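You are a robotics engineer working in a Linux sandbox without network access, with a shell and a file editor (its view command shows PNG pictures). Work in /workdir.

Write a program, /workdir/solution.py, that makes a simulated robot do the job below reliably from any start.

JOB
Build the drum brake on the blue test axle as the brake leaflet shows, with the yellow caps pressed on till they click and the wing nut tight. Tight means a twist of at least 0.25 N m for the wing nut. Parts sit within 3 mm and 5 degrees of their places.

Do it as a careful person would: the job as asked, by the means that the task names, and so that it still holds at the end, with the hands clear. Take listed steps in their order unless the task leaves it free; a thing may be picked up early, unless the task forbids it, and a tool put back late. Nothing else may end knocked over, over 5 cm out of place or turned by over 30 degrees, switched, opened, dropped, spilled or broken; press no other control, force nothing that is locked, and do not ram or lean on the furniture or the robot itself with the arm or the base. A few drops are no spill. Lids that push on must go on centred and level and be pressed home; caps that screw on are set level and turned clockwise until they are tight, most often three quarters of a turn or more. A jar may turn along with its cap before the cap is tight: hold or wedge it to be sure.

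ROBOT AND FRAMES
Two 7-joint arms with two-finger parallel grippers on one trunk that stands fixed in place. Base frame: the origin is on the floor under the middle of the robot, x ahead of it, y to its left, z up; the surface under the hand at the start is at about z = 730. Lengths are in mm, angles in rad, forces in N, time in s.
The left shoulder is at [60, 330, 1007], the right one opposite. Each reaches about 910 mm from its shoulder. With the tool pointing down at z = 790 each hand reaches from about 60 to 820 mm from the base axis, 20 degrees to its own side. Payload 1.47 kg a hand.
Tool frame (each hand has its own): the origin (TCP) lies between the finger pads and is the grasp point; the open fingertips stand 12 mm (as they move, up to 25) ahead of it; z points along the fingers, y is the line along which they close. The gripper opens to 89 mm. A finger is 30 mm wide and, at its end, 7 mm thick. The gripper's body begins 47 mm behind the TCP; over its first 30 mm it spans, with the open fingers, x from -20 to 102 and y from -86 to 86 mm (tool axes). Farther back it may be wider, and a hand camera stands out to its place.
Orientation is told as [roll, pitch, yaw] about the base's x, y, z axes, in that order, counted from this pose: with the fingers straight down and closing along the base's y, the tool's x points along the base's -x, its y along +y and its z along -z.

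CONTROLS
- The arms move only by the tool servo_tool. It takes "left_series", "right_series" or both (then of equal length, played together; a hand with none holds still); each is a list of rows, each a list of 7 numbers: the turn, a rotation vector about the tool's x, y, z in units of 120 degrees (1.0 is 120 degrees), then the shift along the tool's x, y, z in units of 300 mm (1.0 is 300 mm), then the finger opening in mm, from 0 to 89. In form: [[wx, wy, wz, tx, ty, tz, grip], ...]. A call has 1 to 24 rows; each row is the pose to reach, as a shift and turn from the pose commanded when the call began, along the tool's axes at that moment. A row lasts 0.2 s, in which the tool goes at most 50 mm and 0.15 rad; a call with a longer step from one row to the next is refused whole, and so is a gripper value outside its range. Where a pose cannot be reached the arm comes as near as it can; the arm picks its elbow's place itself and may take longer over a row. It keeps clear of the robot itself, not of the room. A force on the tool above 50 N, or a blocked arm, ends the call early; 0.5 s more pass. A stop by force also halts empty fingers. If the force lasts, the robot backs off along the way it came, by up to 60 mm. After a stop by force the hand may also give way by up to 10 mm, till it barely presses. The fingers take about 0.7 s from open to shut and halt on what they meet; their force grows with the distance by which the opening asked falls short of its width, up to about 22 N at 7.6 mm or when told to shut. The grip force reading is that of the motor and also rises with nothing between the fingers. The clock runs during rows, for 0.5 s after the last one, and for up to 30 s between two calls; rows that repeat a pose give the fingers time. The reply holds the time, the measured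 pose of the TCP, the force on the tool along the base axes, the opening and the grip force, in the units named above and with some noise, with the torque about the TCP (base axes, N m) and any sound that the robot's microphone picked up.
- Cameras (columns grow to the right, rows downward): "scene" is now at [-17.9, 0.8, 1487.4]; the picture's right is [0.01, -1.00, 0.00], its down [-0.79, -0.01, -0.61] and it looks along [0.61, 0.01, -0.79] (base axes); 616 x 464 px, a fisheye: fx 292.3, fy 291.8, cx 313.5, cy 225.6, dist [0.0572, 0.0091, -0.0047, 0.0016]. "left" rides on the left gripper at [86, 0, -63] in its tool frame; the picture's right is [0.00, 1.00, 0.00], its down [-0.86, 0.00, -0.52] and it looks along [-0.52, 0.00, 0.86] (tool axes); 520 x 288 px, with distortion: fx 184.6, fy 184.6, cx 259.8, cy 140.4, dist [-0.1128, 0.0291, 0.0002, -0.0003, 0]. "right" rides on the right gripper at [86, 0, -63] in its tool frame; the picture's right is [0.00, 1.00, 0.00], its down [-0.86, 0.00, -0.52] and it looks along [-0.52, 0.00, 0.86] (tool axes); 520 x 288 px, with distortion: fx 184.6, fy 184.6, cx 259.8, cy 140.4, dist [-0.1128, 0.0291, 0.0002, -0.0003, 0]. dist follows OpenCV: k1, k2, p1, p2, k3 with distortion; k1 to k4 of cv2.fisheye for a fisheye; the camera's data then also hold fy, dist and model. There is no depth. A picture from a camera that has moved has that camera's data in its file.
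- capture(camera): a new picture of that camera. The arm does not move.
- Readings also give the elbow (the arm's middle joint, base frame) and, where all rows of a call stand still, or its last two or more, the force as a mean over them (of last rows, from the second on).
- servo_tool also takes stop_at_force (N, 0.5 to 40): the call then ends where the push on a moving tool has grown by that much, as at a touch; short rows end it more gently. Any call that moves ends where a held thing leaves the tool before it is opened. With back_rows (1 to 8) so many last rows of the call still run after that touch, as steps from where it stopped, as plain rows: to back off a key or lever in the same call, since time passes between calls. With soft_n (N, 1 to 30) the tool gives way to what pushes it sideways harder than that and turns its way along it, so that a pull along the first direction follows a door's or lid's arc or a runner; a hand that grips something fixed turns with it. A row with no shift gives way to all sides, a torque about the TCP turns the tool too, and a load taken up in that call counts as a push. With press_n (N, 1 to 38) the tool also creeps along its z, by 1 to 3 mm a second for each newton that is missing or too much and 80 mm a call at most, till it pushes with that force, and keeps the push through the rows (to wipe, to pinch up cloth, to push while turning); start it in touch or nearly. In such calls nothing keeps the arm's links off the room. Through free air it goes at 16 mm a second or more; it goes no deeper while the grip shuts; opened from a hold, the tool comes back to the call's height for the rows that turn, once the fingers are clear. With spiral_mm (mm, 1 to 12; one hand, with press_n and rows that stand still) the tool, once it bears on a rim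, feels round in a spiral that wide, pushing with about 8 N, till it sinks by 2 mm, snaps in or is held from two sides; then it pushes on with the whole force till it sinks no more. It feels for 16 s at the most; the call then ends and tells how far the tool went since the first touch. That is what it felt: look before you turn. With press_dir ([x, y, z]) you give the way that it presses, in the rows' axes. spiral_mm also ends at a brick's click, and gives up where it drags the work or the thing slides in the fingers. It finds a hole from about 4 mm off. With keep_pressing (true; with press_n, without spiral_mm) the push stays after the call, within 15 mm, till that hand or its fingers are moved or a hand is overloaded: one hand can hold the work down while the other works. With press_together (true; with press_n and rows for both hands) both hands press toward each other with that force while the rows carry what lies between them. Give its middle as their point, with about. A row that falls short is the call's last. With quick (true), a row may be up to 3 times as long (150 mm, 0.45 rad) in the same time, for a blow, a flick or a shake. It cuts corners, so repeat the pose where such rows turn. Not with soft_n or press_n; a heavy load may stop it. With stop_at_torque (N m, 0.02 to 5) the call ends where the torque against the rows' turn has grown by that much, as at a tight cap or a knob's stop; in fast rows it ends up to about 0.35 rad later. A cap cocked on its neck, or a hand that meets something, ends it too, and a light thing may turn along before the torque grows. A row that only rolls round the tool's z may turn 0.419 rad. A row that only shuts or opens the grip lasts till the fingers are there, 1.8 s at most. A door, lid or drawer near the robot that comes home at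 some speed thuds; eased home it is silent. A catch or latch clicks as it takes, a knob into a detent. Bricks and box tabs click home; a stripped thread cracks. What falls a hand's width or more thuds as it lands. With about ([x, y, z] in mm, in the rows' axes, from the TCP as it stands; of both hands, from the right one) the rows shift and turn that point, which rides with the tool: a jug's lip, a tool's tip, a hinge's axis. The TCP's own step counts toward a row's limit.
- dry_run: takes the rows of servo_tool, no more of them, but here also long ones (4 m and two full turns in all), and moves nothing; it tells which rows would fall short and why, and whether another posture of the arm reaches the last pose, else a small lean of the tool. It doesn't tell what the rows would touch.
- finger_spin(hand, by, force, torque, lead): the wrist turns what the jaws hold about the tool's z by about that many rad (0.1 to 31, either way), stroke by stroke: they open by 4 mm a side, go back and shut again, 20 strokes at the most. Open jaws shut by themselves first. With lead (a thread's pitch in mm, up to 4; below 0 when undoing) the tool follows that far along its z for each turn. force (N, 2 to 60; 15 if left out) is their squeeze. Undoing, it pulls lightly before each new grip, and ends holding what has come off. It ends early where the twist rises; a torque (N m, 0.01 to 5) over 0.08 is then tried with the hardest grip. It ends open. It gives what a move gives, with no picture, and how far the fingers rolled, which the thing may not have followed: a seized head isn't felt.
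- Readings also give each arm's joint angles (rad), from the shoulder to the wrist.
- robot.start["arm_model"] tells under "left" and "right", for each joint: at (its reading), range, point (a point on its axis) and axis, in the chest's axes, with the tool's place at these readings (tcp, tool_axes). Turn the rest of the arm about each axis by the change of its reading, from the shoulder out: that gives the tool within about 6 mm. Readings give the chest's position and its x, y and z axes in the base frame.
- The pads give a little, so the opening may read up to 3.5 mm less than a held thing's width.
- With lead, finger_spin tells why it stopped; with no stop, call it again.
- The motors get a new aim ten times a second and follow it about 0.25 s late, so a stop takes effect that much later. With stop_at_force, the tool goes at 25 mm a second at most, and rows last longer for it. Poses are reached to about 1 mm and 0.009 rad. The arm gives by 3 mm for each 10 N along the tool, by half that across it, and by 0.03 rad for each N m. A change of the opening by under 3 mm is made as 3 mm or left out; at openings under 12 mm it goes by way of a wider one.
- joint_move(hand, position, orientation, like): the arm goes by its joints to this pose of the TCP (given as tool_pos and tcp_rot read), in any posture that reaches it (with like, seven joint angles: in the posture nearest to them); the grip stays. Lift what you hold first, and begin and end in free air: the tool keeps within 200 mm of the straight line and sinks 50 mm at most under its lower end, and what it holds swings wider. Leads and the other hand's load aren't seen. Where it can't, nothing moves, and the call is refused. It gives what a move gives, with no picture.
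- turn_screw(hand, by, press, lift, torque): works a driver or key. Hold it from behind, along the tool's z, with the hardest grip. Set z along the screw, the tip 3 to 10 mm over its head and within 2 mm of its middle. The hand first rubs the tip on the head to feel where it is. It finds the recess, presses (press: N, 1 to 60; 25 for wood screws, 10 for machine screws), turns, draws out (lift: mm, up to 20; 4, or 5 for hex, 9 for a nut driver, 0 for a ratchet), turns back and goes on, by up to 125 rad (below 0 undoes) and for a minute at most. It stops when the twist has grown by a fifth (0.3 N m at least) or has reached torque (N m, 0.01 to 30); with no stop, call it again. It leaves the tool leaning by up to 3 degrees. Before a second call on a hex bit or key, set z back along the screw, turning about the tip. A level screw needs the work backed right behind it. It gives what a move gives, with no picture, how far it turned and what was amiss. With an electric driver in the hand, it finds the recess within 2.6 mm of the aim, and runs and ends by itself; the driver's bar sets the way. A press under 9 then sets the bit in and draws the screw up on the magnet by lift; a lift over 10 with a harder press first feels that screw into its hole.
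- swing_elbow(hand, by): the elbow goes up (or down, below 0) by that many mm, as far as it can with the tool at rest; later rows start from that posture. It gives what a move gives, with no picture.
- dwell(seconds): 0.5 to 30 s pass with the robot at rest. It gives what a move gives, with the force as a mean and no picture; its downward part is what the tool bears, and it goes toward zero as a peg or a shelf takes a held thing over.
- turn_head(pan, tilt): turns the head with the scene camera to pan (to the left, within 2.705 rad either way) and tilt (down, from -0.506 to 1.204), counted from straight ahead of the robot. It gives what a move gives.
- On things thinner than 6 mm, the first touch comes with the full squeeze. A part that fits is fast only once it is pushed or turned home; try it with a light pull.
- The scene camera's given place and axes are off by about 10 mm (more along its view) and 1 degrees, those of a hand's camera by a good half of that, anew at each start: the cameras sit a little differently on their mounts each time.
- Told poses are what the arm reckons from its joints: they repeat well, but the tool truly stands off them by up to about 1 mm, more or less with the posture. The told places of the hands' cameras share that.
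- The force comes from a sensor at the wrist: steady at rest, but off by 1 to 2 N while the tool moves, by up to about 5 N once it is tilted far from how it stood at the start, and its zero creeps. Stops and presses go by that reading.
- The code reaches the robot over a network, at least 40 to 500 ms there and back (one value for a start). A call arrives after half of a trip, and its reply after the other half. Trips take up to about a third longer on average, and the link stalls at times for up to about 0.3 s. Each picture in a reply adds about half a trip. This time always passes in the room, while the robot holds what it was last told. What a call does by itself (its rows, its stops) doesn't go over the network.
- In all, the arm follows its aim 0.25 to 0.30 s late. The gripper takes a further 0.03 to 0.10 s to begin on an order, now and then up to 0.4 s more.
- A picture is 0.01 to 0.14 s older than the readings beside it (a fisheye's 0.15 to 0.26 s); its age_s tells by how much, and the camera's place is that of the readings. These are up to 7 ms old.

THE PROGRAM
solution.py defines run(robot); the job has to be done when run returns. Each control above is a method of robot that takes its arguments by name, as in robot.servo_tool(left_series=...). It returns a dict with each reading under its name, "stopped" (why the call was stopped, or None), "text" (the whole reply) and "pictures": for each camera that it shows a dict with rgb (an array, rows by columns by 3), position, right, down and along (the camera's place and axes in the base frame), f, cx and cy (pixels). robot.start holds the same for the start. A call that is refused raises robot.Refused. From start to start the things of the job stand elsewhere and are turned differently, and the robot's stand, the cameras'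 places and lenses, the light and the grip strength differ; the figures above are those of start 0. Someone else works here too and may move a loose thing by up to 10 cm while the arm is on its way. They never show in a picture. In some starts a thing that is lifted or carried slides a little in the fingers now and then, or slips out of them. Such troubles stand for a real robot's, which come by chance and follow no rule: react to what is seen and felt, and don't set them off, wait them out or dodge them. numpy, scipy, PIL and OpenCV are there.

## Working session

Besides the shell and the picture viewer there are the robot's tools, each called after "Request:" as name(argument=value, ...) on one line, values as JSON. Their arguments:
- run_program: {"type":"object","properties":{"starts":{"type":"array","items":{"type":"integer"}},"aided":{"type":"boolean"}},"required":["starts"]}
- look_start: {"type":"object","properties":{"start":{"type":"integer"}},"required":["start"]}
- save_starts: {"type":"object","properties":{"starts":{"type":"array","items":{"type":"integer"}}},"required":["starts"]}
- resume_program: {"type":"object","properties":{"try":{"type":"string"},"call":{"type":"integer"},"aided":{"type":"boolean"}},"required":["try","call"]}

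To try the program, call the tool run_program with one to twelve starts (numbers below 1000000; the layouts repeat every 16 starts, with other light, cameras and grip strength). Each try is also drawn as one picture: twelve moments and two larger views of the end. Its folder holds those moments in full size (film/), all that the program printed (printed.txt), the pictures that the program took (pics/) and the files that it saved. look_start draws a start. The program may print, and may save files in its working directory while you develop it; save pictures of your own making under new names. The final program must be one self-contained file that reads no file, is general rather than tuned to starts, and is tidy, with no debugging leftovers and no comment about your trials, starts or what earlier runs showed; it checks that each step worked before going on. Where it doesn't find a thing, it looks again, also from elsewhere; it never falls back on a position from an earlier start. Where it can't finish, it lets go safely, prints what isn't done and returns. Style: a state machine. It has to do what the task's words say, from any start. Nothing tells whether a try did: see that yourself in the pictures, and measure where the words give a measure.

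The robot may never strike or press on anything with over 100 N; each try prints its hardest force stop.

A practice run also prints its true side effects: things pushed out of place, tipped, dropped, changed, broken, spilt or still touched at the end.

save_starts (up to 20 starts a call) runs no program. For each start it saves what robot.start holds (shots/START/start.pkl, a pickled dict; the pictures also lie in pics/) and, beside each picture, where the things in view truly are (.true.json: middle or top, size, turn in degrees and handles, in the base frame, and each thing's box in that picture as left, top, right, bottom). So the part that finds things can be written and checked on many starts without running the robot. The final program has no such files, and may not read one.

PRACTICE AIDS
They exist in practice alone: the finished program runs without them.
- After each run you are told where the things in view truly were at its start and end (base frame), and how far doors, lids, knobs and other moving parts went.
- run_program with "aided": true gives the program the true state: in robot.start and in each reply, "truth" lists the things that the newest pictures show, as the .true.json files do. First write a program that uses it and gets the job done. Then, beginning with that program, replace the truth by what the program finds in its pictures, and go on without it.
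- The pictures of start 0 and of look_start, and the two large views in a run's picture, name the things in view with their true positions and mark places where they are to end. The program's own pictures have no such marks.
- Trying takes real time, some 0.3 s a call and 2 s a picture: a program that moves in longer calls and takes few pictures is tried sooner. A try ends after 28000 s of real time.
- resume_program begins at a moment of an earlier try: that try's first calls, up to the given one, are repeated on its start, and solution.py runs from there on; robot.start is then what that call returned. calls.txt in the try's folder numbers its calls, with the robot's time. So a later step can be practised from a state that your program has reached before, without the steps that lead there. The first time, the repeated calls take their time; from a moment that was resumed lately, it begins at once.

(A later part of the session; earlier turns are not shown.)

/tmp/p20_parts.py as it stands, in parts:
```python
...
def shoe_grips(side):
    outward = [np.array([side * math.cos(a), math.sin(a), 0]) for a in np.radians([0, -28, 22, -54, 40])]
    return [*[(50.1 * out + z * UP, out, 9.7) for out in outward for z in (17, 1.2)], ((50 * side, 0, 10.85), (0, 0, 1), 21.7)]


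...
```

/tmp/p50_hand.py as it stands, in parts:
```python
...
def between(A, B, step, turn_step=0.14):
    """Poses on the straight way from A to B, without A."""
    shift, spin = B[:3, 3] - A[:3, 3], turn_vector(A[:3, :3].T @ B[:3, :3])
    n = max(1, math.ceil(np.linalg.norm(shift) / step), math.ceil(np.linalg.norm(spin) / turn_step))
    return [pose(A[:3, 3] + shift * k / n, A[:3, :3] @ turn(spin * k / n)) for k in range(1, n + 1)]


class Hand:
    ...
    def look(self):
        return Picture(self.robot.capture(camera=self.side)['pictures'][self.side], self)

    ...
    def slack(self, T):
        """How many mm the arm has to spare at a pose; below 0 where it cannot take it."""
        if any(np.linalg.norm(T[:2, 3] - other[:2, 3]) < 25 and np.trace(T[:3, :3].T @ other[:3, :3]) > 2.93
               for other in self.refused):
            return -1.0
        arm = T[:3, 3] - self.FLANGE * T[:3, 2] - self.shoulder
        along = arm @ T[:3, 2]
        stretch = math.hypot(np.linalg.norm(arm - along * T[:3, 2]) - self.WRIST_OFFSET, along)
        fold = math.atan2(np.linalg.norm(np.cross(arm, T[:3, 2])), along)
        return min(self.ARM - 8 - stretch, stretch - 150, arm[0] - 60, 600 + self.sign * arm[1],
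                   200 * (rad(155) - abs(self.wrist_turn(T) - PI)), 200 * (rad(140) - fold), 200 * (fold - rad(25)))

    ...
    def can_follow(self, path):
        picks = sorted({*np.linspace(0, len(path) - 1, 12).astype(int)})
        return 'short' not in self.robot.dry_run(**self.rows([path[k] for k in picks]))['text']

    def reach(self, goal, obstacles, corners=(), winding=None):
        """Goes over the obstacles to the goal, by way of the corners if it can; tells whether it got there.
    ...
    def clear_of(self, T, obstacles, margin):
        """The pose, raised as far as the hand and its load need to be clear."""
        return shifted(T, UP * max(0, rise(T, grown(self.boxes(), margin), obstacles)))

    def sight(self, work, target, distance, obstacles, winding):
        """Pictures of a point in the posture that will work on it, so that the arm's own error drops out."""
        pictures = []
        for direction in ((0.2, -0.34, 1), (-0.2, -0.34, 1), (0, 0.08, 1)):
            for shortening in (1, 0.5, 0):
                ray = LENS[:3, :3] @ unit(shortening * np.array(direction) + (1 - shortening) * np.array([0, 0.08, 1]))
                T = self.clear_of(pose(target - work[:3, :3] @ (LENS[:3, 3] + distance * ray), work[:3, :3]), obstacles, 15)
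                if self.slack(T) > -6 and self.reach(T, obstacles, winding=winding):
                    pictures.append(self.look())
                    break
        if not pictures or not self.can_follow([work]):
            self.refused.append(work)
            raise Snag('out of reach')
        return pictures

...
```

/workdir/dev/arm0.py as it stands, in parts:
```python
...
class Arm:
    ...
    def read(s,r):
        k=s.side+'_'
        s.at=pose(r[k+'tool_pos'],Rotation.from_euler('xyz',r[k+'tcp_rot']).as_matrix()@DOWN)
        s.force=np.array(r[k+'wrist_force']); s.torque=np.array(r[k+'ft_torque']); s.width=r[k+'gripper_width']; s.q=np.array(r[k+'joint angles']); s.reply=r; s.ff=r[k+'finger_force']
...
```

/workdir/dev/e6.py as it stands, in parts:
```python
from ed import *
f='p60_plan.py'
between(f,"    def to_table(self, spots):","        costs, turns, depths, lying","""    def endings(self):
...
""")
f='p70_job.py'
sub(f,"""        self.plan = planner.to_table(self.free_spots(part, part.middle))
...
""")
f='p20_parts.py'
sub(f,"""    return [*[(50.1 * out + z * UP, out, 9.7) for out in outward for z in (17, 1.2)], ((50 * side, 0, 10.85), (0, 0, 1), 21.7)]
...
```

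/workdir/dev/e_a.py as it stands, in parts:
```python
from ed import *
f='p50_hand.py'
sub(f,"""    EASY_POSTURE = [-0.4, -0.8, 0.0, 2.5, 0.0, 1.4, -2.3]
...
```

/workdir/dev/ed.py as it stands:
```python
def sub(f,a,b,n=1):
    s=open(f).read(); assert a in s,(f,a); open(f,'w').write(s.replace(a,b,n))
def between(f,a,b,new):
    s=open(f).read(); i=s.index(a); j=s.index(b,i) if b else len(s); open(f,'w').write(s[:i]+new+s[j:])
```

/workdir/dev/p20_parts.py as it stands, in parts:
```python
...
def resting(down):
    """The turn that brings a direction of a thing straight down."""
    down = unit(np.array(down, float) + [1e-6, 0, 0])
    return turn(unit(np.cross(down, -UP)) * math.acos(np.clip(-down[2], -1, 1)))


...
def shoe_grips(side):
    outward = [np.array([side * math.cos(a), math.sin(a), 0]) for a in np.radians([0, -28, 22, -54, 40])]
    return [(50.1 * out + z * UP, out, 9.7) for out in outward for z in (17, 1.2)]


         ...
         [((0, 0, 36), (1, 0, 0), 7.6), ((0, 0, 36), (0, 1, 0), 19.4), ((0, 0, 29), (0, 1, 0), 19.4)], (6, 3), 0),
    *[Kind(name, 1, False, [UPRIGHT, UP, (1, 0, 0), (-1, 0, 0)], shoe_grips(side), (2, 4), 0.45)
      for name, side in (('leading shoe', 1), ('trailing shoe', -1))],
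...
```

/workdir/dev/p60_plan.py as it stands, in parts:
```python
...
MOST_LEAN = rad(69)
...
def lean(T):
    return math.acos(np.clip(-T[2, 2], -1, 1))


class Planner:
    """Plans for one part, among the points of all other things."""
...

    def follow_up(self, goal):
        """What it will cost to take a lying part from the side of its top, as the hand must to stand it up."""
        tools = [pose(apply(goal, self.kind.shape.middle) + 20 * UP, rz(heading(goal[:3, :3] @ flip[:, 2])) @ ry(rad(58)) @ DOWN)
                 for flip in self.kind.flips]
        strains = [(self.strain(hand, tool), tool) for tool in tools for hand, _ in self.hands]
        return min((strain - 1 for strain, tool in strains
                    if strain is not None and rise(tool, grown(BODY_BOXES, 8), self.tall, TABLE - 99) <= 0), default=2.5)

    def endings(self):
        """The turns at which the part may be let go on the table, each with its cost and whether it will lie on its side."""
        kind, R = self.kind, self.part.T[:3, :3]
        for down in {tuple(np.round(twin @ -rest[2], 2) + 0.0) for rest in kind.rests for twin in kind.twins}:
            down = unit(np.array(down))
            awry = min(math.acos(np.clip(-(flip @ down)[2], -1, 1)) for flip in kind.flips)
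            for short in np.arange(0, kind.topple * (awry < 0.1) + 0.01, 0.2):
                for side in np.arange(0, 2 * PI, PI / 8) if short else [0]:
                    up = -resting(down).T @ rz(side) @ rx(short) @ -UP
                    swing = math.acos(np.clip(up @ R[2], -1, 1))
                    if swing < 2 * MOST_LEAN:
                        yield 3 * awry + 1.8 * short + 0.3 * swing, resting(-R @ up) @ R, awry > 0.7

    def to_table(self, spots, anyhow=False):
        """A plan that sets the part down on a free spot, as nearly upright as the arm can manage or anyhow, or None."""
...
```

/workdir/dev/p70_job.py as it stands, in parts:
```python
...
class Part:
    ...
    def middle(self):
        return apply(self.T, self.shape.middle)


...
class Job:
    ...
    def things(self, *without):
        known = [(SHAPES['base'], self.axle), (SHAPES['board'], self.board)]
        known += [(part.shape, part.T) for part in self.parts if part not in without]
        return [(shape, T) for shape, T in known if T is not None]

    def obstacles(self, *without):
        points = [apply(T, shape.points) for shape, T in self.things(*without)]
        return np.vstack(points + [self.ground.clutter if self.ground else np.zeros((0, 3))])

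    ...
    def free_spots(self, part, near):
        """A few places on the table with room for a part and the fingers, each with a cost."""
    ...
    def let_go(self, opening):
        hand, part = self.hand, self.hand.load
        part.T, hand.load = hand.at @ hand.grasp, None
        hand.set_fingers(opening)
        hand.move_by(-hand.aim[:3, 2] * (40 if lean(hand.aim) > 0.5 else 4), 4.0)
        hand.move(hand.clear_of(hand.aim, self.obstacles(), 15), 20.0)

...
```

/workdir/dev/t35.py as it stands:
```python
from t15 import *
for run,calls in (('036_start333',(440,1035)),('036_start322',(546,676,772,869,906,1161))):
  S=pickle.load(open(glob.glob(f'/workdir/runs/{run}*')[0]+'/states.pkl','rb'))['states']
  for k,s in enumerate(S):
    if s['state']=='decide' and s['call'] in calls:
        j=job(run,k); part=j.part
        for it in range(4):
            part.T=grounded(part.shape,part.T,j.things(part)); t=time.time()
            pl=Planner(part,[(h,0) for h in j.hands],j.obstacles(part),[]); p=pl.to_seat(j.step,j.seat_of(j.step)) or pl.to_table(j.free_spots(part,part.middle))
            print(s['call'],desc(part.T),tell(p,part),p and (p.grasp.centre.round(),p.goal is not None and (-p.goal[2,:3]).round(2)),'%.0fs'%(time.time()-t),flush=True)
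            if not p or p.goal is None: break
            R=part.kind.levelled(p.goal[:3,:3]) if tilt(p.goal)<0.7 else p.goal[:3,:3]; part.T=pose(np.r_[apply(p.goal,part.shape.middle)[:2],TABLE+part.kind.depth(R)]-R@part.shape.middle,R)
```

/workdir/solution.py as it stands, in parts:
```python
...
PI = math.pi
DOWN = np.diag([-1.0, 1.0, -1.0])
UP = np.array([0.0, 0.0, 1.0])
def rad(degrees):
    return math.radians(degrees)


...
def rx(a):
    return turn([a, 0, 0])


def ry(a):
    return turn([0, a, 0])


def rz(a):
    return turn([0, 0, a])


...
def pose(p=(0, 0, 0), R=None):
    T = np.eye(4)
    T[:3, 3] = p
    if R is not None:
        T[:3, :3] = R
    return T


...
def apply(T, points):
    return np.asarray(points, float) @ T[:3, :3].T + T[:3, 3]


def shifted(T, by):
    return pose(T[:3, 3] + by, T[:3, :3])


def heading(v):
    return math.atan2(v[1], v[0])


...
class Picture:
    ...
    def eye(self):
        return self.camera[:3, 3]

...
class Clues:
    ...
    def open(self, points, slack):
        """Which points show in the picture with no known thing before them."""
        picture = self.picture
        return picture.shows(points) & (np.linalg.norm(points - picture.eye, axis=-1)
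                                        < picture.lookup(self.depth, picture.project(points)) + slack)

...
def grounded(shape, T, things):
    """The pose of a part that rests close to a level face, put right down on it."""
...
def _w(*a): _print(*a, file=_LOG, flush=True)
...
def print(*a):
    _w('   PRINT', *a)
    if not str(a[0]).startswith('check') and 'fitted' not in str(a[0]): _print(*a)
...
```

```bash
cd /workdir/dev && grep -h "dry:" /workdir/runs/036_start322/trace.txt /workdir/runs/036_start333/trace.txt /workdir/runs/036_start324/trace.txt | sed 's/.*(row [0-9]*: //; s/; short by.*rad//' | sort | uniq -c | sort -rn | head -20; awk '/^PICK #772/,/^PICK #813/' /workdir/runs/036_start322/trace.txt | cut -c1-220; cat kin.py | head -60
```

```text
      6 the arm would meet the other arm about 
      2 the arm would meet the other arm about
      1 the arm would meet the robot's body; another posture of the arm reaches the last pose)
      1 the arm would meet the other arm about the b
      1 the arm would meet the other arm about th
      1 joint 7 at its end (1 is at the shoulder); another posture of the arm reaches the last pose)
      1 joint 6, 7 at its end (1 is at the shoulder); another posture of the arm reaches the last pose)
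PICK #772 t1154 cpu237 trailing shoe [ 0.5  -0.51 -0.24]
   PRINT pick: out of reach
RECOVER #772 t1154 cpu237 trailing shoe [ 0.5  -0.51 -0.24]
CHOOSE #776 t1165 cpu237  
INSPECT #776 t1165 cpu237 trailing shoe 
     pic 779 left
     pic 782 left
     pic 785 left
     near trailing shoe score 11300 match 0.83 moved 0.2 [318.4 276.6 751.9][-180.     0.    91.9]
DECIDE #785 t1177 cpu238 trailing shoe 
     plan right cost 8.73 w 9.7 open 23.7 19.7 fall 0.0 tool [-49.3  19.2 -17.7][-180.   -67.5 -130. ] goal [375.4 287.3 756.1][-61.2  41.2  36.8]
PICK #785 t1177 cpu241 trailing shoe [-0.35 -0.62  0.75]
   PRINT pick: out of reach
RECOVER #788 t1189 cpu241 trailing shoe [ 0.39 -0.93 -0.53]
CHOOSE #790 t1192 cpu241  
INSPECT #790 t1192 cpu241 trailing shoe 
     pic 793 left
     pic 796 left
     pic 799 left
     near trailing shoe score 11262 match 0.84 moved 0.2 [318.3 276.6 752.1][-180.     0.    91.9]
DECIDE #799 t1204 cpu241 trailing shoe 
     plan left cost 8.69 w 9.7 open 23.7 19.7 fall 0.0 tool [-49.3  19.2 -17.7][-180.   -67.5 -130. ] goal [314.3 203.7 756.1][ -61.2   41.2 -173.2]
PICK #799 t1204 cpu244 trailing shoe [-0.17 -0.55  0.54]
   PRINT pick: out of reach
RECOVER #799 t1204 cpu244 trailing shoe [-0.17 -0.55  0.54]
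CHOOSE #804 t1218 cpu244  
INSPECT #804 t1218 cpu244 trailing shoe 
     pic 807 left
     pic 810 left
     pic 813 left
     near trailing shoe score 11161 match 0.83 moved 0.3 [318.5 276.6 752.1][-180.     0.    91.8]
DECIDE #813 t1231 cpu245 trailing shoe 
     plan left cost 9.08 w 9.7 open 23.7 19.7 fall 0.0 tool [-43.3  26.6 -22.8][-180.   45. -112.] goal [304.  200.5 780.3][ 67.2 -20.9 152.9]
PICK #813 t1231 cpu247 trailing shoe [ 0.07 -0.5   0.28]
import pickle, numpy as np
from scipy.spatial.transform import Rotation as Ro
M = pickle.load(open('/workdir/shots/0/start.pkl','rb'))['arm_model']
DOWN=np.diag([-1.,1,-1])
def fk(side,q):
    m=M[side]; T=np.eye(4); J=[]; pts=[]
    for a,p,d in zip(m['axis'],m['point'],np.array(q)-m['at']):
        a=np.array(a)/np.linalg.norm(a); p=np.array(p)
        J.append((T[:3,:3]@a, T[:3,:3]@p+T[:3,3]))
        R=Ro.from_rotvec(a*d).as_matrix(); X=np.eye(4); X[:3,:3]=R; X[:3,3]=p-R@p; T=T@X
    t=np.eye(4); t[:3,:3]=Ro.from_matrix(np.array(m['tool_axes']).T).as_matrix(); t[:3,3]=m['tcp']; t=T@t
    Jm=np.array([np.r_[np.cross(a,t[:3,3]-p),a] for a,p in J]).T
    t[2,3]+=1007
    return t,Jm,J[3][1]+[0,0,1007]
def swivel(side,T,E):
    s=1 if side=='left' else -1
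    S=np.array([60,330*s,1007.]); ax=T[:3,3]-247*T[:3,2]-S; ax/=np.linalg.norm(ax)
    out=np.cross([0,0,1],ax)*s; out/=np.linalg.norm(out); up=np.cross(ax,out)*s
    return np.degrees(np.arctan2((E-S)@out,(E-S)@up))
def servo(side,q,G,n=60):
    q=np.array(q,float); T0=fk(side,q)[0]; w=Ro.from_matrix(G[:3,:3]@T0[:3,:3].T).as_rotvec()
    for k in list(range(1,n+1))+[n]*3:
        T,J,_=fk(side,q); p=T0[:3,3]+(G[:3,3]-T0[:3,3])*k/n; R=Ro.from_rotvec(w*k/n).as_matrix()@T0[:3,:3]
        e=np.r_[p-T[:3,3],Ro.from_matrix(R@T[:3,:3].T).as_rotvec()]
        q+=np.linalg.pinv(J)@e
    return q
def P(p,rpy):
    T=np.eye(4); T[:3,3]=p; T[:3,:3]=Ro.from_euler('xyz',rpy).as_matrix()@DOWN; return T
if __name__=='__main__':
    import sys
    np.set_printoptions(precision=2,suppress=True,linewidth=200)
    rows=[l.split() for l in open('/workdir/runs/%s/joints.txt'%sys.argv[1])]
    prev={}
    for r in rows[:int(sys.argv[2])]:
        side=r[1]; v=np.array(r[2:],float); q=v[:7]; T=P(v[10:13],v[13:16])
        if side in prev and np.linalg.norm(prev[side][1][:3,3]-T[:3,3])>40:
            print(r[0],side,q,'sw %.0f'%swivel(side,T,v[7:10]),'fkerr %.1f'%np.linalg.norm(fk(side,q)[0][:3,3]-T[:3,3]),'model diff',servo(side,prev[side][0],T)-q)
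        prev[side]=q,T
```

```bash
cd /workdir/dev && cat > e7.py <<'E'
from ed import *
f='p20_parts.py'
sub(f,"""    return [(50.1 * out + z * UP, out, 9.7) for out in outward for z in (17, 1.2)]
""","""    return [*[(50.1 * out + z * UP, out, 9.7) for out in outward for z in (17, 1.2)], ((50 * side, 0, 10.85), (0, 0, 1), 21.7)]
""")
sub(f,"shoe_grips(side), (2, 4), 0.45)","shoe_grips(side), (2, 4), 1.0)")
f='p60_plan.py'
between(f,"    def follow_up(self, goal):","        strains = [","""    def follow_up(self, goal):
        \"\"\"What it will cost to take a part that is not upright from the side, as the hand must to stand it up.\"\"\"
        ways = [flip[:, 2] for flip in self.kind.flips] if abs(goal[2, 2]) < 0.9 else [(0, 1, 0), (0, -1, 0)]
        tools = [pose(apply(goal, self.kind.shape.middle) + 20 * UP, rz(heading(goal[:3, :3] @ way)) @ ry(rad(58)) @ DOWN)
                 for way in ways]
""")
f='p50_hand.py'
sub(f,"600 + self.sign * arm[1],","500 - 100 * T[2, 2] + self.sign * arm[1],")
sub(f,"""        if not pictures or not self.can_follow([work]):
""","""        if not pictures and self.reach(self.clear_of(shifted(work, 45 * UP), obstacles, 15), obstacles):
            pictures.append(self.look())
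        if not pictures or not self.can_follow([work]):
""")
f='p70_job.py'
sub(f,"(40 if lean(hand.aim) > 0.5 else 4), 4.0)","(35 + part.shape.radius if lean(hand.aim) > 0.5 else 4), 4.0)")
E
python3 e7.py && cat > x_flip.py <<'E'

def _flips(j):
    part = j.parts[3]; kind = part.kind; n = [0]; last = [None]
    j.fitted = lambda name: None
    def choose():
        j.part = part; j.tries.clear(); j.hints.clear() if part.T is not None else 0
        if part.T is None: return j.search
        return j.inspect
    def decide():
        up = part.T[2, 2]
        if last[0]: print('FLIP', last[0], '-> up %.2f' % up, 'moved %.0f' % np.linalg.norm(part.middle[:2] - j.plan.goal[:2, 3]))
        last[0] = None; n[0] += 1
        if n[0] > 9: return j.finish
        kind.topple = (0.81, 1.01, 1.21)[(n[0] // 2 + _V) % 3]
        kind.flips = [rx(PI)] if up > 0.7 else [np.eye(3)]
        part.T = grounded(part.shape, part.T, j.things(part))
        if up > 0.7:
            _endings = Planner.endings
            def en(s):
                R = part.T[:3, :3]
                for short in np.arange(0, kind.topple, 0.2):
                    for side in np.arange(0, 2 * PI, PI / 8):
                        u = rx(PI) @ rz(side) @ rx(short) @ UP; swing = math.acos(np.clip(u @ R[2], -1, 1))
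                        if swing < 2 * MOST_LEAN: yield 1.8 * short + 0.3 * swing, resting(-R @ u) @ R, False
            Planner.endings = en
        pl = Planner(part, [(h, 0) for h in j.hands], j.obstacles(part), j.failed[-2:])
        j.plan = p = pl.to_table(j.free_spots(part, part.middle)) or pl.to_table(j.free_spots(part, part.middle), True)
        if up > 0.7: Planner.endings = _endings
        kind.flips = [np.eye(3)]
        if not p: print('no plan'); return j.finish
        plan = 'from %.1f topple %.1f cost %.1f w %.0f at %s lean %.0f/%.0f down %s' % (up, kind.topple, p.cost, p.grasp.width, p.grasp.centre.round(), np.degrees(lean(part.T @ p.grasp.tool)), np.degrees(lean(p.goal @ p.grasp.tool)), (-p.goal[2, :3]).round(2))
        j.planned = plan; _w(plan)
        return j.pick
    _sd = j.set_down
    def set_down():
        _sd(); last[0] = j.planned
        return j.inspect
    j.choose, j.decide, j.set_down = choose, decide, set_down
    j.clearing = True
    return choose
_sv = Job.survey
def _survey(s):
    global _V
    out = _sv(s); _V = int(s.axle[0, 3] // 50)
    return _flips(s) if out == s.choose else out
_survey.__name__ = 'survey'; Job.survey = _survey
E
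sh mk.sh x_flip.py && cat mk.sh && python3 -c "import ast;ast.parse(open('/workdir/solution.py').read())"
```

```text
cd /workdir/dev; cat p[0-9][0-9]_*.py x_dev.py $1 > ../solution.py; python3 -m py_compile ../solution.py
```

Request:
run_program(starts=[328,329,288,289,291])

```text
start 328: the program ran to its end; ended at 840 s after 525 calls; force stops 0; side effects: none; picture: runs/037_start328/film.png
truly, at the start (base frame, mm): backing plate middle [460.0, 139.0, 749.0], turned -145.0 degrees; brake cam middle [549.0, -266.0, 750.0], turned -7.0 degrees; leading shoe middle [440.0, -378.0, 741.0], turned 142.0 degrees; trailing shoe middle [441.0, -197.0, 741.0], turned 135.0 degrees; return spring middle [670.0, -57.0, 735.0], turned -90.0 degrees; return spring middle [682.0, -273.0, 745.0], turned -139.0 degrees; link plate middle [624.0, -266.0, 749.0], turned -87.0 degrees; axle sleeve middle [690.0, -373.0, 754.0], turned 76.0 degrees; brake drum middle [647.0, 145.0, 756.0], turned 97.0 degrees; axle washer middle [620.0, -203.0, 749.0], turned -87.0 degrees; pin cap middle [447.0, -103.0, 736.0], turned 45.0 degrees; pin cap middle [537.0, -69.0, 744.0], turned 114.0 degrees; wing nut middle [446.0, -42.0, 742.0], turned 7.0 degrees
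truly, at the end (base frame, mm): backing plate middle [460.0, 139.0, 749.0], turned -145.0 degrees; brake cam middle [549.0, -266.0, 750.0], turned -7.0 degrees; leading shoe middle [440.0, -378.0, 741.0], turned 142.0 degrees; trailing shoe middle [445.0, -225.0, 741.0], turned -111.0 degrees; return spring middle [670.0, -57.0, 735.0], turned -90.0 degrees; return spring middle [682.0, -273.0, 745.0], turned -139.0 degrees; link plate middle [624.0, -266.0, 749.0], turned -87.0 degrees; axle sleeve middle [690.0, -373.0, 754.0], turned 76.0 degrees; brake drum middle [647.0, 145.0, 756.0], turned 97.0 degrees; axle washer middle [620.0, -203.0, 749.0], turned -87.0 degrees; pin cap middle [447.0, -103.0, 736.0], turned 45.0 degrees; pin cap middle [537.0, -69.0, 744.0], turned 114.0 degrees; wing nut middle [446.0, -42.0, 742.0], turned 7.0 degrees; brown carton back bottom flap middle [431.0, 620.0, 741.0], turned to 0.0 degrees (shut 90.0, open 0.0); red tape gun middle [543.0, 392.0, 759.0], turned 5.0 degrees; brown carton back wall middle [520.0, 620.0, 741.0], turned to 178.0 degrees (shut 90.0, open 0.0)
truly, parts that move: brown carton right bottom flap turns from 90 (shut) to 0 (open) degrees: -0 at the start, -0 to -0 on the way, -0 at the end; brown carton back bottom flap turns from 90 (shut) to 0 (open) degrees: 0 at the start, 0 to 0 on the way, 0 at the end; brown carton right wall turns from 90 (shut) to 0 (open) degrees: 2 at the start, 2 to 2 on the way, 2 at the end; brown carton right top flap turns from 90 (shut) to 0 (open) degrees: -0 at the start, -0 to -0 on the way, -0 at the end; brown carton back wall turns from 90 (shut) to 0 (open) degrees: 178 at the start, 178 to 178 on the way, 178 at the end
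FLIP from 1.0 topple 1.2 cost 7.3 w 10 at [-50.   0.  17.] lean 56/55 down [-0.   -0.93  0.36] -> up 0.10 moved 47
FLIP from -0.0 topple 0.8 cost 5.8 w 22 at [-50.   0.  11.] lean 2/60 down [-0.51 -0.51 -0.7 ] -> up 1.00 moved 13
FLIP from 1.0 topple 1.0 cost 1.0 w 10 at [-50.   0.  17.] lean 0/0 down [ 0.  0. -1.] -> up 1.00 moved 31
FLIP from 1.0 topple 1.0 cost 0.9 w 10 at [-50.   0.  17.] lean 0/0 down [ 0.  0. -1.] -> up 1.00 moved 31
FLIP from 1.0 topple 1.2 cost 7.8 w 10 at [-29. -41.  17.] lean 45/67 down [-0.66  0.66  0.36] -> up -0.01 moved 27
FLIP from -0.0 topple 1.2 cost 4.8 w 22 at [-50.   0.  11.] lean 2/21 down [-0.93  0.   -0.36] -> up -0.01 moved 32
FLIP from -0.0 topple 0.8 cost 5.8 w 22 at [-50.   0.  11.] lean 1/60 down [-0.51 -0.51 -0.7 ] -> up 1.00 moved 14
FLIP from 1.0 topple 0.8 cost 1.0 w 10 at [-50.   0.  17.] lean 0/0 down [ 0.  0. -1.] -> up 1.00 moved 30
left 13 rss 519 cpu 168 real 749 15:44

start 329: the program ran to its end; ended at 1067 s after 586 calls; force stops 0; side effects: none; picture: runs/037_start329/film.png
truly, at the start (base frame, mm): backing plate middle [517.0, 316.0, 749.0], turned -93.0 degrees; brake cam middle [770.0, -172.0, 752.0], turned -143.0 degrees; leading shoe middle [481.0, -108.0, 741.0], turned 69.0 degrees; trailing shoe middle [484.0, 192.0, 741.0], turned -94.0 degrees; return spring middle [589.0, -168.0, 745.0], turned -101.0 degrees; return spring middle [579.0, 83.0, 743.0], turned -97.0 degrees; link plate middle [648.0, -97.0, 749.0], turned -89.0 degrees; axle sleeve middle [716.0, 114.0, 744.0], turned -23.0 degrees; brake drum middle [697.0, 369.0, 756.0], turned -97.0 degrees; axle washer middle [646.0, -34.0, 749.0], turned -89.0 degrees; pin cap middle [697.0, 39.0, 736.0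], turned -116.0 degrees; wing nut middle [465.0, -20.0, 742.0], turned 47.0 degrees; brake parts board middle [648.0, -122.0, 747.0], turned -89.0 degrees
truly, at the end (base frame, mm): backing plate middle [517.0, 316.0, 749.0], turned -93.0 degrees; brake cam middle [770.0, -172.0, 752.0], turned -143.0 degrees; leading shoe middle [481.0, -108.0, 741.0], turned 69.0 degrees; trailing shoe middle [475.0, 181.0, 741.0], turned 102.0 degrees; return spring middle [589.0, -168.0, 745.0], turned -101.0 degrees; return spring middle [579.0, 83.0, 743.0], turned -97.0 degrees; link plate middle [648.0, -97.0, 749.0], turned -89.0 degrees; axle sleeve middle [716.0, 114.0, 744.0], turned -23.0 degrees; brake drum middle [697.0, 369.0, 756.0], turned -97.0 degrees; axle washer middle [646.0, -34.0, 749.0], turned -89.0 degrees; wing nut middle [465.0, -20.0, 742.0], turned 47.0 degrees; red tape gun middle [593.0, 542.0, 759.0], turned 5.0 degrees
truly, parts that move: brown carton right bottom flap turns from 90 (shut) to 0 (open) degrees: -0 at the start, -0 to -0 on the way, -0 at the end; brown carton back bottom flap turns from 90 (shut) to 0 (open) degrees: 0 at the start, 0 to 0 on the way, 0 at the end; brown carton right wall turns from 90 (shut) to 0 (open) degrees: 2 at the start, 2 to 2 on the way, 2 at the end; brown carton back wall turns from 90 (shut) to 0 (open) degrees: 178 at the start, 178 to 178 on the way, 178 at the end; brown carton right top flap turns from 90 (shut) to 0 (open) degrees: -0 at the start, -0 to -0 on the way, -0 at the end
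FLIP from 1.0 topple 0.8 cost 1.9 w 10 at [-50.   0.  17.] lean 0/0 down [ 0.  0. -1.] -> up 1.00 moved 30
FLIP from 1.0 topple 1.0 cost 1.8 w 10 at [-50.   0.  17.] lean 0/0 down [ 0.  0. -1.] -> up 1.00 moved 30
FLIP from 1.0 topple 1.0 cost 1.8 w 10 at [-50.   0.  17.] lean 0/0 down [ 0.  0. -1.] -> up 1.00 moved 30
FLIP from 1.0 topple 1.2 cost 8.7 w 10 at [-50.   0.  17.] lean 45/66 down [-0.    0.93  0.36] -> up -0.00 moved 37
FLIP from -0.0 topple 1.2 cost 5.7 w 22 at [-50.   0.  11.] lean 2/21 down [-0.93 -0.   -0.36] -> up -0.00 moved 31
FLIP from -0.0 topple 0.8 cost 6.7 w 22 at [-50.   0.  11.] lean 2/60 down [-0.51  0.51 -0.7 ] -> up 1.00 moved 12
FLIP from 1.0 topple 0.8 cost 1.9 w 10 at [-50.   0.  17.] lean 0/0 down [-0.  0. -1.] -> up 1.00 moved 29
FLIP from 1.0 topple 1.0 cost 1.8 w 10 at [-50.   0.  17.] lean 0/0 down [ 0. -0. -1.] -> up 1.00 moved 29
FLIP from 1.0 topple 1.0 cost 1.8 w 10 at [-50.   0.  17.] lean 0/0 down [ 0. -0. -1.] -> up 1.00 moved 29
left 13 rss 672 cpu 176 real 822 15:45

start 288: the program ran to its end; ended at 790 s after 542 calls; force stops 0; side effects: none; picture: runs/037_start288/film.png
truly, at the start (base frame, mm): backing plate middle [354.0, 282.0, 749.0], turned 97.0 degrees; brake cam middle [375.0, 116.0, 752.0], turned 75.0 degrees; leading shoe middle [314.0, -53.0, 741.0], turned -180.0 degrees; trailing shoe middle [334.0, -175.0, 741.0], turned -5.0 degrees; return spring middle [528.0, 171.0, 735.0], turned 45.0 degrees; return spring middle [452.0, -276.0, 745.0], turned -153.0 degrees; link plate middle [523.0, -154.0, 749.0], turned -91.0 degrees; axle sleeve middle [590.0, 21.0, 744.0], turned 95.0 degrees; brake drum middle [564.0, 301.0, 756.0], turned -96.0 degrees; axle washer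 middle [524.0, -91.0, 749.0], turned -91.0 degrees; pin cap middle [674.0, -294.0, 736.0], turned -129.0 degrees; pin cap middle [376.0, -319.0, 736.0], turned 67.0 degrees; wing nut middle [596.0, -311.0, 744.0], turned 92.0 degrees; brake parts board middle [523.0, -179.0, 747.0], turned -91.0 degrees
truly, at the end (base frame, mm): backing plate middle [354.0, 282.0, 749.0], turned 97.0 degrees; brake cam middle [375.0, 116.0, 752.0], turned 75.0 degrees; leading shoe middle [314.0, -53.0, 741.0], turned -180.0 degrees; trailing shoe middle [345.0, -193.0, 741.0], turned -93.0 degrees; return spring middle [528.0, 171.0, 735.0], turned 45.0 degrees; return spring middle [452.0, -276.0, 745.0], turned -153.0 degrees; link plate middle [523.0, -154.0, 749.0], turned -91.0 degrees; axle sleeve middle [590.0, 21.0, 744.0], turned 95.0 degrees; brake drum middle [564.0, 301.0, 756.0], turned -96.0 degrees; axle washer middle [524.0, -91.0, 749.0], turned -91.0 degrees; pin cap middle [674.0, -294.0, 736.0], turned -129.0 degrees; pin cap middle [376.0, -319.0, 736.0], turned 67.0 degrees; wing nut middle [596.0, -311.0, 744.0], turned 92.0 degrees; red tape gun middle [443.0, 492.0, 759.0], turned 5.0 degrees; brown carton back bottom flap middle [331.0, 720.0, 741.0], turned to 0.0 degrees (shut 90.0, open 0.0); brown carton back wall middle [420.0, 720.0, 741.0], turned to 178.0 degrees (shut 90.0, open 0.0)
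truly, parts that move: brown carton right bottom flap turns from 90 (shut) to 0 (open) degrees: -0 at the start, -0 to -0 on the way, -0 at the end; brown carton right wall turns from 90 (shut) to 0 (open) degrees: 2 at the start, 2 to 2 on the way, 2 at the end; brown carton back bottom flap turns from 90 (shut) to 0 (open) degrees: 0 at the start, 0 to 0 on the way, 0 at the end; brown carton back wall turns from 90 (shut) to 0 (open) degrees: 178 at the start, 178 to 178 on the way, 178 at the end; brown carton right top flap turns from 90 (shut) to 0 (open) degrees: -0 at the start, -0 to -0 on the way, -0 at the end
FLIP from 1.0 topple 0.8 cost 1.1 w 10 at [-50.   0.  17.] lean 0/0 down [ 0.  0. -1.] -> up 1.00 moved 28
FLIP from 1.0 topple 1.0 cost 1.0 w 10 at [-50.   0.  17.] lean 0/0 down [ 0.  0. -1.] -> up 1.00 moved 29
pick: the fingers stopped at 0.0 mm
FLIP from 1.0 topple 1.2 cost 7.7 w 10 at [-50.   0.  17.] lean 56/55 down [0.   0.93 0.36] -> up 1.00 moved 57
FLIP from 1.0 topple 1.2 cost 8.2 w 10 at [-29. -41.  17.] lean 45/67 down [-0.66  0.66  0.36] -> up -0.01 moved 24
FLIP from -0.0 topple 0.8 cost 6.0 w 22 at [-50.   0.  11.] lean 2/60 down [-0.51 -0.51 -0.7 ] -> up 1.00 moved 15
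FLIP from 1.0 topple 0.8 cost 1.1 w 10 at [-50.   0.  17.] lean 0/0 down [ 0.  0. -1.] -> up 1.00 moved 30
FLIP from 1.0 topple 1.0 cost 1.0 w 10 at [-50.   0.  17.] lean 0/0 down [ 0. -0. -1.] -> up 1.00 moved 30
FLIP from 1.0 topple 1.0 cost 1.0 w 10 at [-50.   0.  17.] lean 0/0 down [-0.  0. -1.] -> up 1.00 moved 31
left 13 rss 514 cpu 144 real 607 15:41

start 289: the program ran to its end; ended at 710 s after 482 calls; force stops 0; side effects: none; picture: runs/037_start289/film.png
truly, at the start (base frame, mm): backing plate middle [285.0, 145.0, 749.0], turned -176.0 degrees; brake cam middle [551.0, 111.0, 752.0], turned 50.0 degrees; leading shoe middle [263.0, -149.0, 741.0], turned 96.0 degrees; trailing shoe middle [271.0, -10.0, 741.0], turned 137.0 degrees; return spring middle [323.0, -319.0, 735.0], turned 112.0 degrees; return spring middle [524.0, -96.0, 735.0], turned -32.0 degrees; link plate middle [467.0, -218.0, 749.0], turned -85.0 degrees; axle sleeve middle [342.0, -228.0, 744.0], turned -160.0 degrees; brake drum middle [458.0, 144.0, 756.0], turned 90.0 degrees; axle washer middle [461.0, -155.0, 749.0], turned -85.0 degrees; pin cap middle [228.0, -260.0, 736.0], turned 130.0 degrees; pin cap middle [512.0, -280.0, 746.0], turned -83.0 degrees; wing nut middle [455.0, 0.0, 750.0], turned -22.0 degrees; brake parts board middle [469.0, -242.0, 747.0], turned -85.0 degrees; red tape gun middle [394.0, 442.0, 759.0], turned 5.0 degrees; brake leaflet middle [721.0, -72.0, 863.0], turned -78.0 degrees
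truly, at the end (base frame, mm): backing plate middle [285.0, 145.0, 749.0], turned -176.0 degrees; brake cam middle [551.0, 111.0, 752.0], turned 50.0 degrees; leading shoe middle [263.0, -149.0, 741.0], turned 96.0 degrees; trailing shoe middle [547.0, 276.0, 741.0], turned 10.0 degrees; return spring middle [323.0, -319.0, 735.0], turned 112.0 degrees; return spring middle [524.0, -96.0, 735.0], turned -32.0 degrees; link plate middle [467.0, -218.0, 749.0], turned -85.0 degrees; axle sleeve middle [342.0, -228.0, 744.0], turned -160.0 degrees; brake drum middle [458.0, 144.0, 756.0], turned 90.0 degrees; axle washer middle [461.0, -155.0, 749.0], turned -85.0 degrees; pin cap middle [512.0, -280.0, 746.0], turned -83.0 degrees; red tape gun middle [394.0, 442.0, 759.0], turned 5.0 degrees; brown carton back bottom flap middle [281.0, 670.0, 741.0], turned to 0.0 degrees (shut 90.0, open 0.0); brown carton back wall middle [370.0, 670.0, 741.0], turned to 178.0 degrees (shut 90.0, open 0.0); brake parts board middle [469.0, -242.0, 747.0], turned -85.0 degrees; brown carton back top flap middle [459.0, 670.0, 741.0], turned to 0.0 degrees (shut 90.0, open 0.0)
truly, parts that move: brown carton right bottom flap turns from 90 (shut) to 0 (open) degrees: -0 at the start, -0 to -0 on the way, -0 at the end; brown carton right wall turns from 90 (shut) to 0 (open) degrees: 2 at the start, 2 to 2 on the way, 2 at the end; brown carton back bottom flap turns from 90 (shut) to 0 (open) degrees: 0 at the start, 0 to 0 on the way, 0 at the end; brown carton back wall turns from 90 (shut) to 0 (open) degrees: 178 at the start, 178 to 178 on the way, 178 at the end; brown carton right top flap turns from 90 (shut) to 0 (open) degrees: -0 at the start, -0 to -0 on the way,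 -0 at the end; brown carton back top flap turns from 90 (shut) to 0 (open) degrees: 0 at the start, 0 to 0 on the way, 0 at the end
FLIP from 1.0 topple 0.8 cost 2.0 w 10 at [-50.   0.  17.] lean 0/0 down [ 0.  0. -1.] -> up 1.00 moved 30
FLIP from 1.0 topple 0.8 cost 0.9 w 10 at [-50.   0.  17.] lean 0/0 down [ 0.  0. -1.] -> up 1.00 moved 30
FLIP from 1.0 topple 1.0 cost 0.9 w 10 at [-50.   0.  17.] lean 0/0 down [ 0.  0. -1.] -> up 1.00 moved 30
FLIP from 1.0 topple 1.0 cost 0.9 w 10 at [-50.   0.  17.] lean 0/0 down [ 0.  0. -1.] -> up 1.00 moved 30
FLIP from 1.0 topple 1.2 cost 12.0 w 10 at [-29. -41.  17.] lean 45/67 down [ 0.66 -0.66  0.36] -> up 1.00 moved 13
FLIP from 1.0 topple 1.2 cost 7.8 w 10 at [-50.   0.  17.] lean 56/59 down [ 0.36 -0.86  0.36] -> up -0.02 moved 45
FLIP from -0.0 topple 0.8 cost 6.1 w 22 at [-50.   0.  11.] lean 5/53 down [-0.51  0.51 -0.7 ] -> up 1.00 moved 35
FLIP from 1.0 topple 0.8 cost 0.9 w 10 at [-50.   0.  17.] lean 0/0 down [ 0.  0. -1.] -> up 1.00 moved 29
left 13 rss 596 cpu 164 real 592 15:41

start 291: the program ran to its end; ended at 1026 s after 617 calls; force stops 0; side effects: none; picture: runs/037_start291/film.png
truly, at the start (base frame, mm): backing plate middle [273.0, 309.0, 749.0], turned -47.0 degrees; brake cam middle [243.0, -181.0, 752.0], turned -53.0 degrees; leading shoe middle [262.0, -251.0, 741.0], turned 80.0 degrees; trailing shoe middle [235.0, 97.0, 741.0], turned 3.0 degrees; return spring middle [558.0, 120.0, 735.0], turned -89.0 degrees; return spring middle [466.0, 87.0, 743.0], turned 155.0 degrees; link plate middle [445.0, -110.0, 749.0], turned -88.0 degrees; axle sleeve middle [527.0, 267.0, 744.0], turned 130.0 degrees; brake drum middle [473.0, 375.0, 756.0], turned -101.0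 degrees; axle washer middle [443.0, -47.0, 749.0], turned -88.0 degrees; pin cap middle [528.0, 79.0, 736.0], turned 89.0 degrees; pin cap middle [388.0, 56.0, 744.0], turned 17.0 degrees; wing nut middle [614.0, -141.0, 742.0], turned 127.0 degrees; brake parts board middle [446.0, -135.0, 747.0], turned -88.0 degrees; brake leaflet middle [721.0, 153.0, 863.0], turned -95.0 degrees; red tape gun middle [394.0, 542.0, 759.0], turned 5.0 degrees
truly, at the end (base frame, mm): backing plate middle [273.0, 309.0, 749.0], turned -47.0 degrees; brake cam middle [243.0, -181.0, 752.0], turned -53.0 degrees; leading shoe middle [262.0, -251.0, 741.0], turned 80.0 degrees; trailing shoe middle [277.0, 14.0, 741.0], turned 62.0 degrees; return spring middle [558.0, 120.0, 735.0], turned -89.0 degrees; return spring middle [466.0, 87.0, 743.0], turned 155.0 degrees; link plate middle [445.0, -110.0, 749.0], turned -88.0 degrees; axle sleeve middle [527.0, 267.0, 744.0], turned 130.0 degrees; brake drum middle [473.0, 375.0, 756.0], turned -101.0 degrees; axle washer middle [443.0, -47.0, 749.0], turned -88.0 degrees; pin cap middle [528.0, 79.0, 736.0], turned 89.0 degrees; pin cap middle [388.0, 56.0, 744.0], turned 17.0 degrees; wing nut middle [614.0, -141.0, 742.0], turned 127.0 degrees; red tape gun middle [394.0, 542.0, 759.0], turned 5.0 degrees; brake parts board middle [446.0, -135.0, 747.0], turned -88.0 degrees; brown carton back bottom flap middle [281.0, 770.0, 741.0], turned to 0.0 degrees (shut 90.0, open 0.0)
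truly, parts that move: brown carton right bottom flap turns from 90 (shut) to 0 (open) degrees: -0 at the start, -0 to -0 on the way, -0 at the end; brown carton right wall turns from 90 (shut) to 0 (open) degrees: 2 at the start, 2 to 2 on the way, 2 at the end; brown carton back bottom flap turns from 90 (shut) to 0 (open) degrees: 0 at the start, 0 to 0 on the way, 0 at the end; brown carton back wall turns from 90 (shut) to 0 (open) degrees: 178 at the start, 178 to 178 on the way, 178 at the end; brown carton right top flap turns from 90 (shut) to 0 (open) degrees: -0 at the start, -0 to -0 on the way, -0 at the end
FLIP from 1.0 topple 1.2 cost 8.7 w 10 at [-50.   0.  17.] lean 56/55 down [0.   0.93 0.36] -> up 1.00 moved 53
pick: the fingers stopped at 0.0 mm
FLIP from 1.0 topple 0.8 cost 2.1 w 10 at [-50.   0.  17.] lean 0/0 down [ 0. -0. -1.] -> up 1.00 moved 29
FLIP from 1.0 topple 1.0 cost 1.7 w 10 at [-50.   0.  17.] lean 0/0 down [ 0.  0. -1.] -> up 1.00 moved 29
FLIP from 1.0 topple 1.0 cost 1.7 w 10 at [-50.   0.  17.] lean 0/0 down [ 0.  0. -1.] -> up 1.00 moved 30
FLIP from 1.0 topple 1.2 cost 9.0 w 10 at [-50.   0.  17.] lean 56/55 down [-0.    0.93  0.36] -> up -0.00 moved 32
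FLIP from -0.0 topple 1.2 cost 5.6 w 22 at [-50.   0.  11.] lean 2/21 down [-0.93 -0.   -0.36] -> up 0.00 moved 29
FLIP from 0.0 topple 0.8 cost 6.7 w 22 at [-50.   0.  11.] lean 1/60 down [-0.51  0.51 -0.7 ] -> up 1.00 moved 10
FLIP from 1.0 topple 0.8 cost 1.8 w 10 at [-50.   0.  17.] lean 0/0 down [ 0.  0. -1.] -> up 1.00 moved 28
left 13 rss 527 cpu 177 real 802 15:45
```

```bash
cd /workdir/dev && cat > e8.py <<'E'
from ed import *
sub('p20_parts.py',"shoe_grips(side), (2, 4), 1.0)","shoe_grips(side), (2, 4), 0.8)")
sub('p60_plan.py',"yield 3 * awry +","yield 4.5 * awry +")
E
python3 e8.py && timeout 550 python3 t35.py; grep -h -B12 -A3 "stopped at 0.0" /workdir/runs/037_start288/trace.txt | cut -c1-200 | grep -v "pic "
```

```text
440 [440.   172.35 751.85] rpy [-180.      0.     87.11] left cost 14.21 w 9.7 open 23.7 fall 0.7 lean 45 -> [438.07 253.28 784.9 ] rpy [-90.   -90.   147.11] tilt 90 lean 55 (array([-29., -41.,   1.]), array([-1.,  0., -0.])) 15s
440 [438.07 253.28 784.9 ] rpy [-90.   -90.   147.11] left cost 5.81 w 21.7 open 35.7 fall 7.5 lean 0 -> [419.42 179.74 767.99] rpy [  0.   -45.84  57.11] tilt 46 lean 44 (array([-50.,   0.,  11.]), array([-0.72, -0.  , -0.7 ])) 5s
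440 [419.42 179.74 767.99] rpy [  0.   -45.84  57.11] left cost 3.67 w 9.7 open 23.7 fall 0.0 lean 26 -> [405.44 187.12 740.11] rpy [ -4.44 -10.58  89.31] tilt 11 lean 23 (array([-29., -41.,  17.]), array([-0.18,  0.08, -0.98])) 21s
440 [404.78 185.61 730.  ] rpy [ 0.   0.  88.9] right cost 0.81 w 9.7 open 23.7 fall 0.3 lean 0 -> seat (array([-50.,   0.,  17.]), False) 8s
1035 [455.01 203.08 751.85] rpy [-180.     0.    43.3] left cost 13.38 w 9.7 open 18.7 fall 0.2 lean 45 -> [410.96 164.54 726.45] rpy [-90.   90.  133.3] tilt 90 lean 55 (array([-29., -41.,   1.]), array([ 1.,  0., -0.])) 6s
1035 [410.96 164.54 726.45] rpy [-90.   90.  133.3] right cost 4.45 w 21.7 open 35.7 fall 0.0 lean 0 -> [421.03 159.84 724.59] rpy [-0.   34.38 13.3 ] tilt 34 lean 56 (array([-50.,   0.,  11.]), array([ 0.56,  0.  , -0.83])) 4s
1035 [432.04 162.44 730.  ] rpy [ 0.   0.  13.3] right cost 0.64 w 9.7 open 23.7 fall 0.3 lean 0 -> seat (array([-50.,   0.,  17.]), False) 8s
546 [414.77 108.77 757.97] rpy [178.63  31.23  85.84] left cost 8.84 w 9.7 open 23.7 fall 0.0 lean 61 -> [364.05 147.19 757.6 ] rpy [-43.57  15.93  -1.58] tilt 46 lean 67 (array([-46.,  19.,   1.]), array([ 0.27,  0.66, -0.7 ])) 9s
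546 [364.05 147.19 757.6 ] rpy [-43.57  15.93  -1.58] left cost 2.40 w 9.7 open 23.7 fall 0.1 lean 26 -> seat (array([-50.,   0.,  17.]), False) 6s
676 [344.43 330.9  751.85] rpy [-180.      0.    100.31] right cost 14.02 w 9.7 open 23.7 fall 0.0 lean 56 -> [294.18 123.72 726.45] rpy [-90.    90.   130.31] tilt 90 lean 48 (array([-29., -41.,   1.]), array([ 1.,  0., -0.])) 7s
676 [294.18 123.72 726.45] rpy [-90.    90.   130.31] right cost 4.50 w 21.7 open 35.7 fall 0.0 lean 11 -> [276.56 133.57 724.59] rpy [  -0.     34.38 -169.69] tilt 34 lean 56 (array([-50.,   0.,  11.]), array([ 0.56,  0.  , -0.83])) 2s
676 [265.43 131.55 730.  ] rpy [  -0.     -0.   -169.69] left cost 0.62 w 9.7 open 23.7 fall 0.3 lean 0 -> seat (array([-50.,   0.,  17.]), False) 7s
772 [318.43 276.57 751.85] rpy [-180.     0.    91.7] left cost 13.30 w 9.7 open 23.7 fall 0.2 lean 45 -> [294.83 138.07 726.45] rpy [-90.   90.  151.7] tilt 90 lean 55 (array([-29., -41.,   1.]), array([ 1.,  0., -0.])) 6s
772 [294.83 138.07 726.45] rpy [-90.   90.  151.7] left cost 4.34 w 21.7 open 35.7 fall 0.0 lean 0 -> [278.68 127.28 724.59] rpy [  -0.     34.38 -148.3 ] tilt 34 lean 56 (array([-50.,   0.,  11.]), array([ 0.56,  0.  , -0.83])) 2s
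772 [269.06 121.34 730.  ] rpy [  -0.    -0.  -148.3] left cost 0.58 w 9.7 open 23.7 fall 0.3 lean 0 -> seat (array([-50.,   0.,  17.]), False) 9s
869 [402.2  210.39 751.85] rpy [180.     0.    21.52] left cost 12.86 w 9.7 open 23.7 fall 0.0 lean 67 -> [348.53 257.11 726.45] rpy [-90.    90.   141.52] tilt 90 lean 42 (array([-29., -41.,   1.]), array([ 1.,  0., -0.])) 9s
869 [348.53 257.11 726.45] rpy [-90.    90.   141.52] left cost 4.68 w 21.7 open 35.7 fall 0.0 lean 0 -> [345.65 265.6  724.59] rpy [-0.   34.38 81.52] tilt 34 lean 56 (array([-50.,   0.,  11.]), array([ 0.56,  0.  , -0.83])) 3s
869 [347.32 276.78 730.  ] rpy [ 0.    0.   81.52] left cost 0.77 w 9.7 open 23.7 fall 0.3 lean 0 -> seat (array([-50.,   0.,  17.]), False) 5s
906 [355.96 143.34 730.29] rpy [-108.07   85.39    3.22] left cost 4.34 w 21.7 open 35.7 fall 0.0 lean 5 -> [350.58 169.02 724.59] rpy [ 0.   34.38 48.96] tilt 34 lean 56 (array([-50.,   0.,  11.]), array([ 0.56, -0.  , -0.83])) 2s
906 [358.   177.54 730.  ] rpy [ 0.    0.   48.96] right cost 0.71 w 9.7 open 23.7 fall 0.3 lean 0 -> seat (array([-50.,   0.,  17.]), False) 9s
1161 [334.31 186.37 751.85] rpy [-180.      0.    103.51] left cost 14.90 w 9.7 open 23.7 fall 0.9 lean 45 -> [270.81  79.91 726.45] rpy [-90.    90.   -46.49] tilt 90 lean 63 (array([-38.,  32.,   1.]), array([ 1.,  0., -0.])) 13s
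1161 [270.81  79.91 726.45] rpy [-90.    90.   -46.49] left cost 4.57 w 21.7 open 35.7 fall 0.0 lean 0 -> [307.34 150.85 733.51] rpy [-14.67  31.44  58.84] tilt 34 lean 59 (array([-50.,   0.,  11.]), array([ 0.52,  0.22, -0.83])) 2s
1161 [308.2  161.68 730.  ] rpy [ 0.    0.   62.99] right cost 0.74 w 9.7 open 23.7 fall 0.3 lean 0 -> seat (array([-50.,   0.,  17.]), False) 9s
INSPECT #194 t261 cpu68 trailing shoe 
     near trailing shoe score 12884 match 0.81 moved 2.1 [ 374.5 -199.5  729.7][-0.   0.  -5.4]
   PRINT FLIP from 1.0 topple 1.0 cost 1.0 w 10 at [-50.   0.  17.] lean 0/0 down [ 0.  0. -1.] -> up 1.00 moved 29
from 1.0 topple 1.0 cost 1.0 w 10 at [-50.   0.  17.] lean 0/0 down [ 0.  0. -1.]
PICK #205 t278 cpu76 trailing shoe [ 0.49 -0.31 -0.04]
     swing_elbow 209 right None [-0.054, -0.801, -0.244, 2.524, -0.176, 1.407, -2.117] [-115.0, -333.0, 1247.1] [300.2, -429.3, 1020.2] [0.5, 0.6, 0.5] 
   PRINT pick: the fingers stopped at 0.0 mm
RECOVER #226 t314 cpu77 trailing shoe [0.81 0.68 0.34]
INSPECT #230 t321 cpu77 trailing shoe 
```

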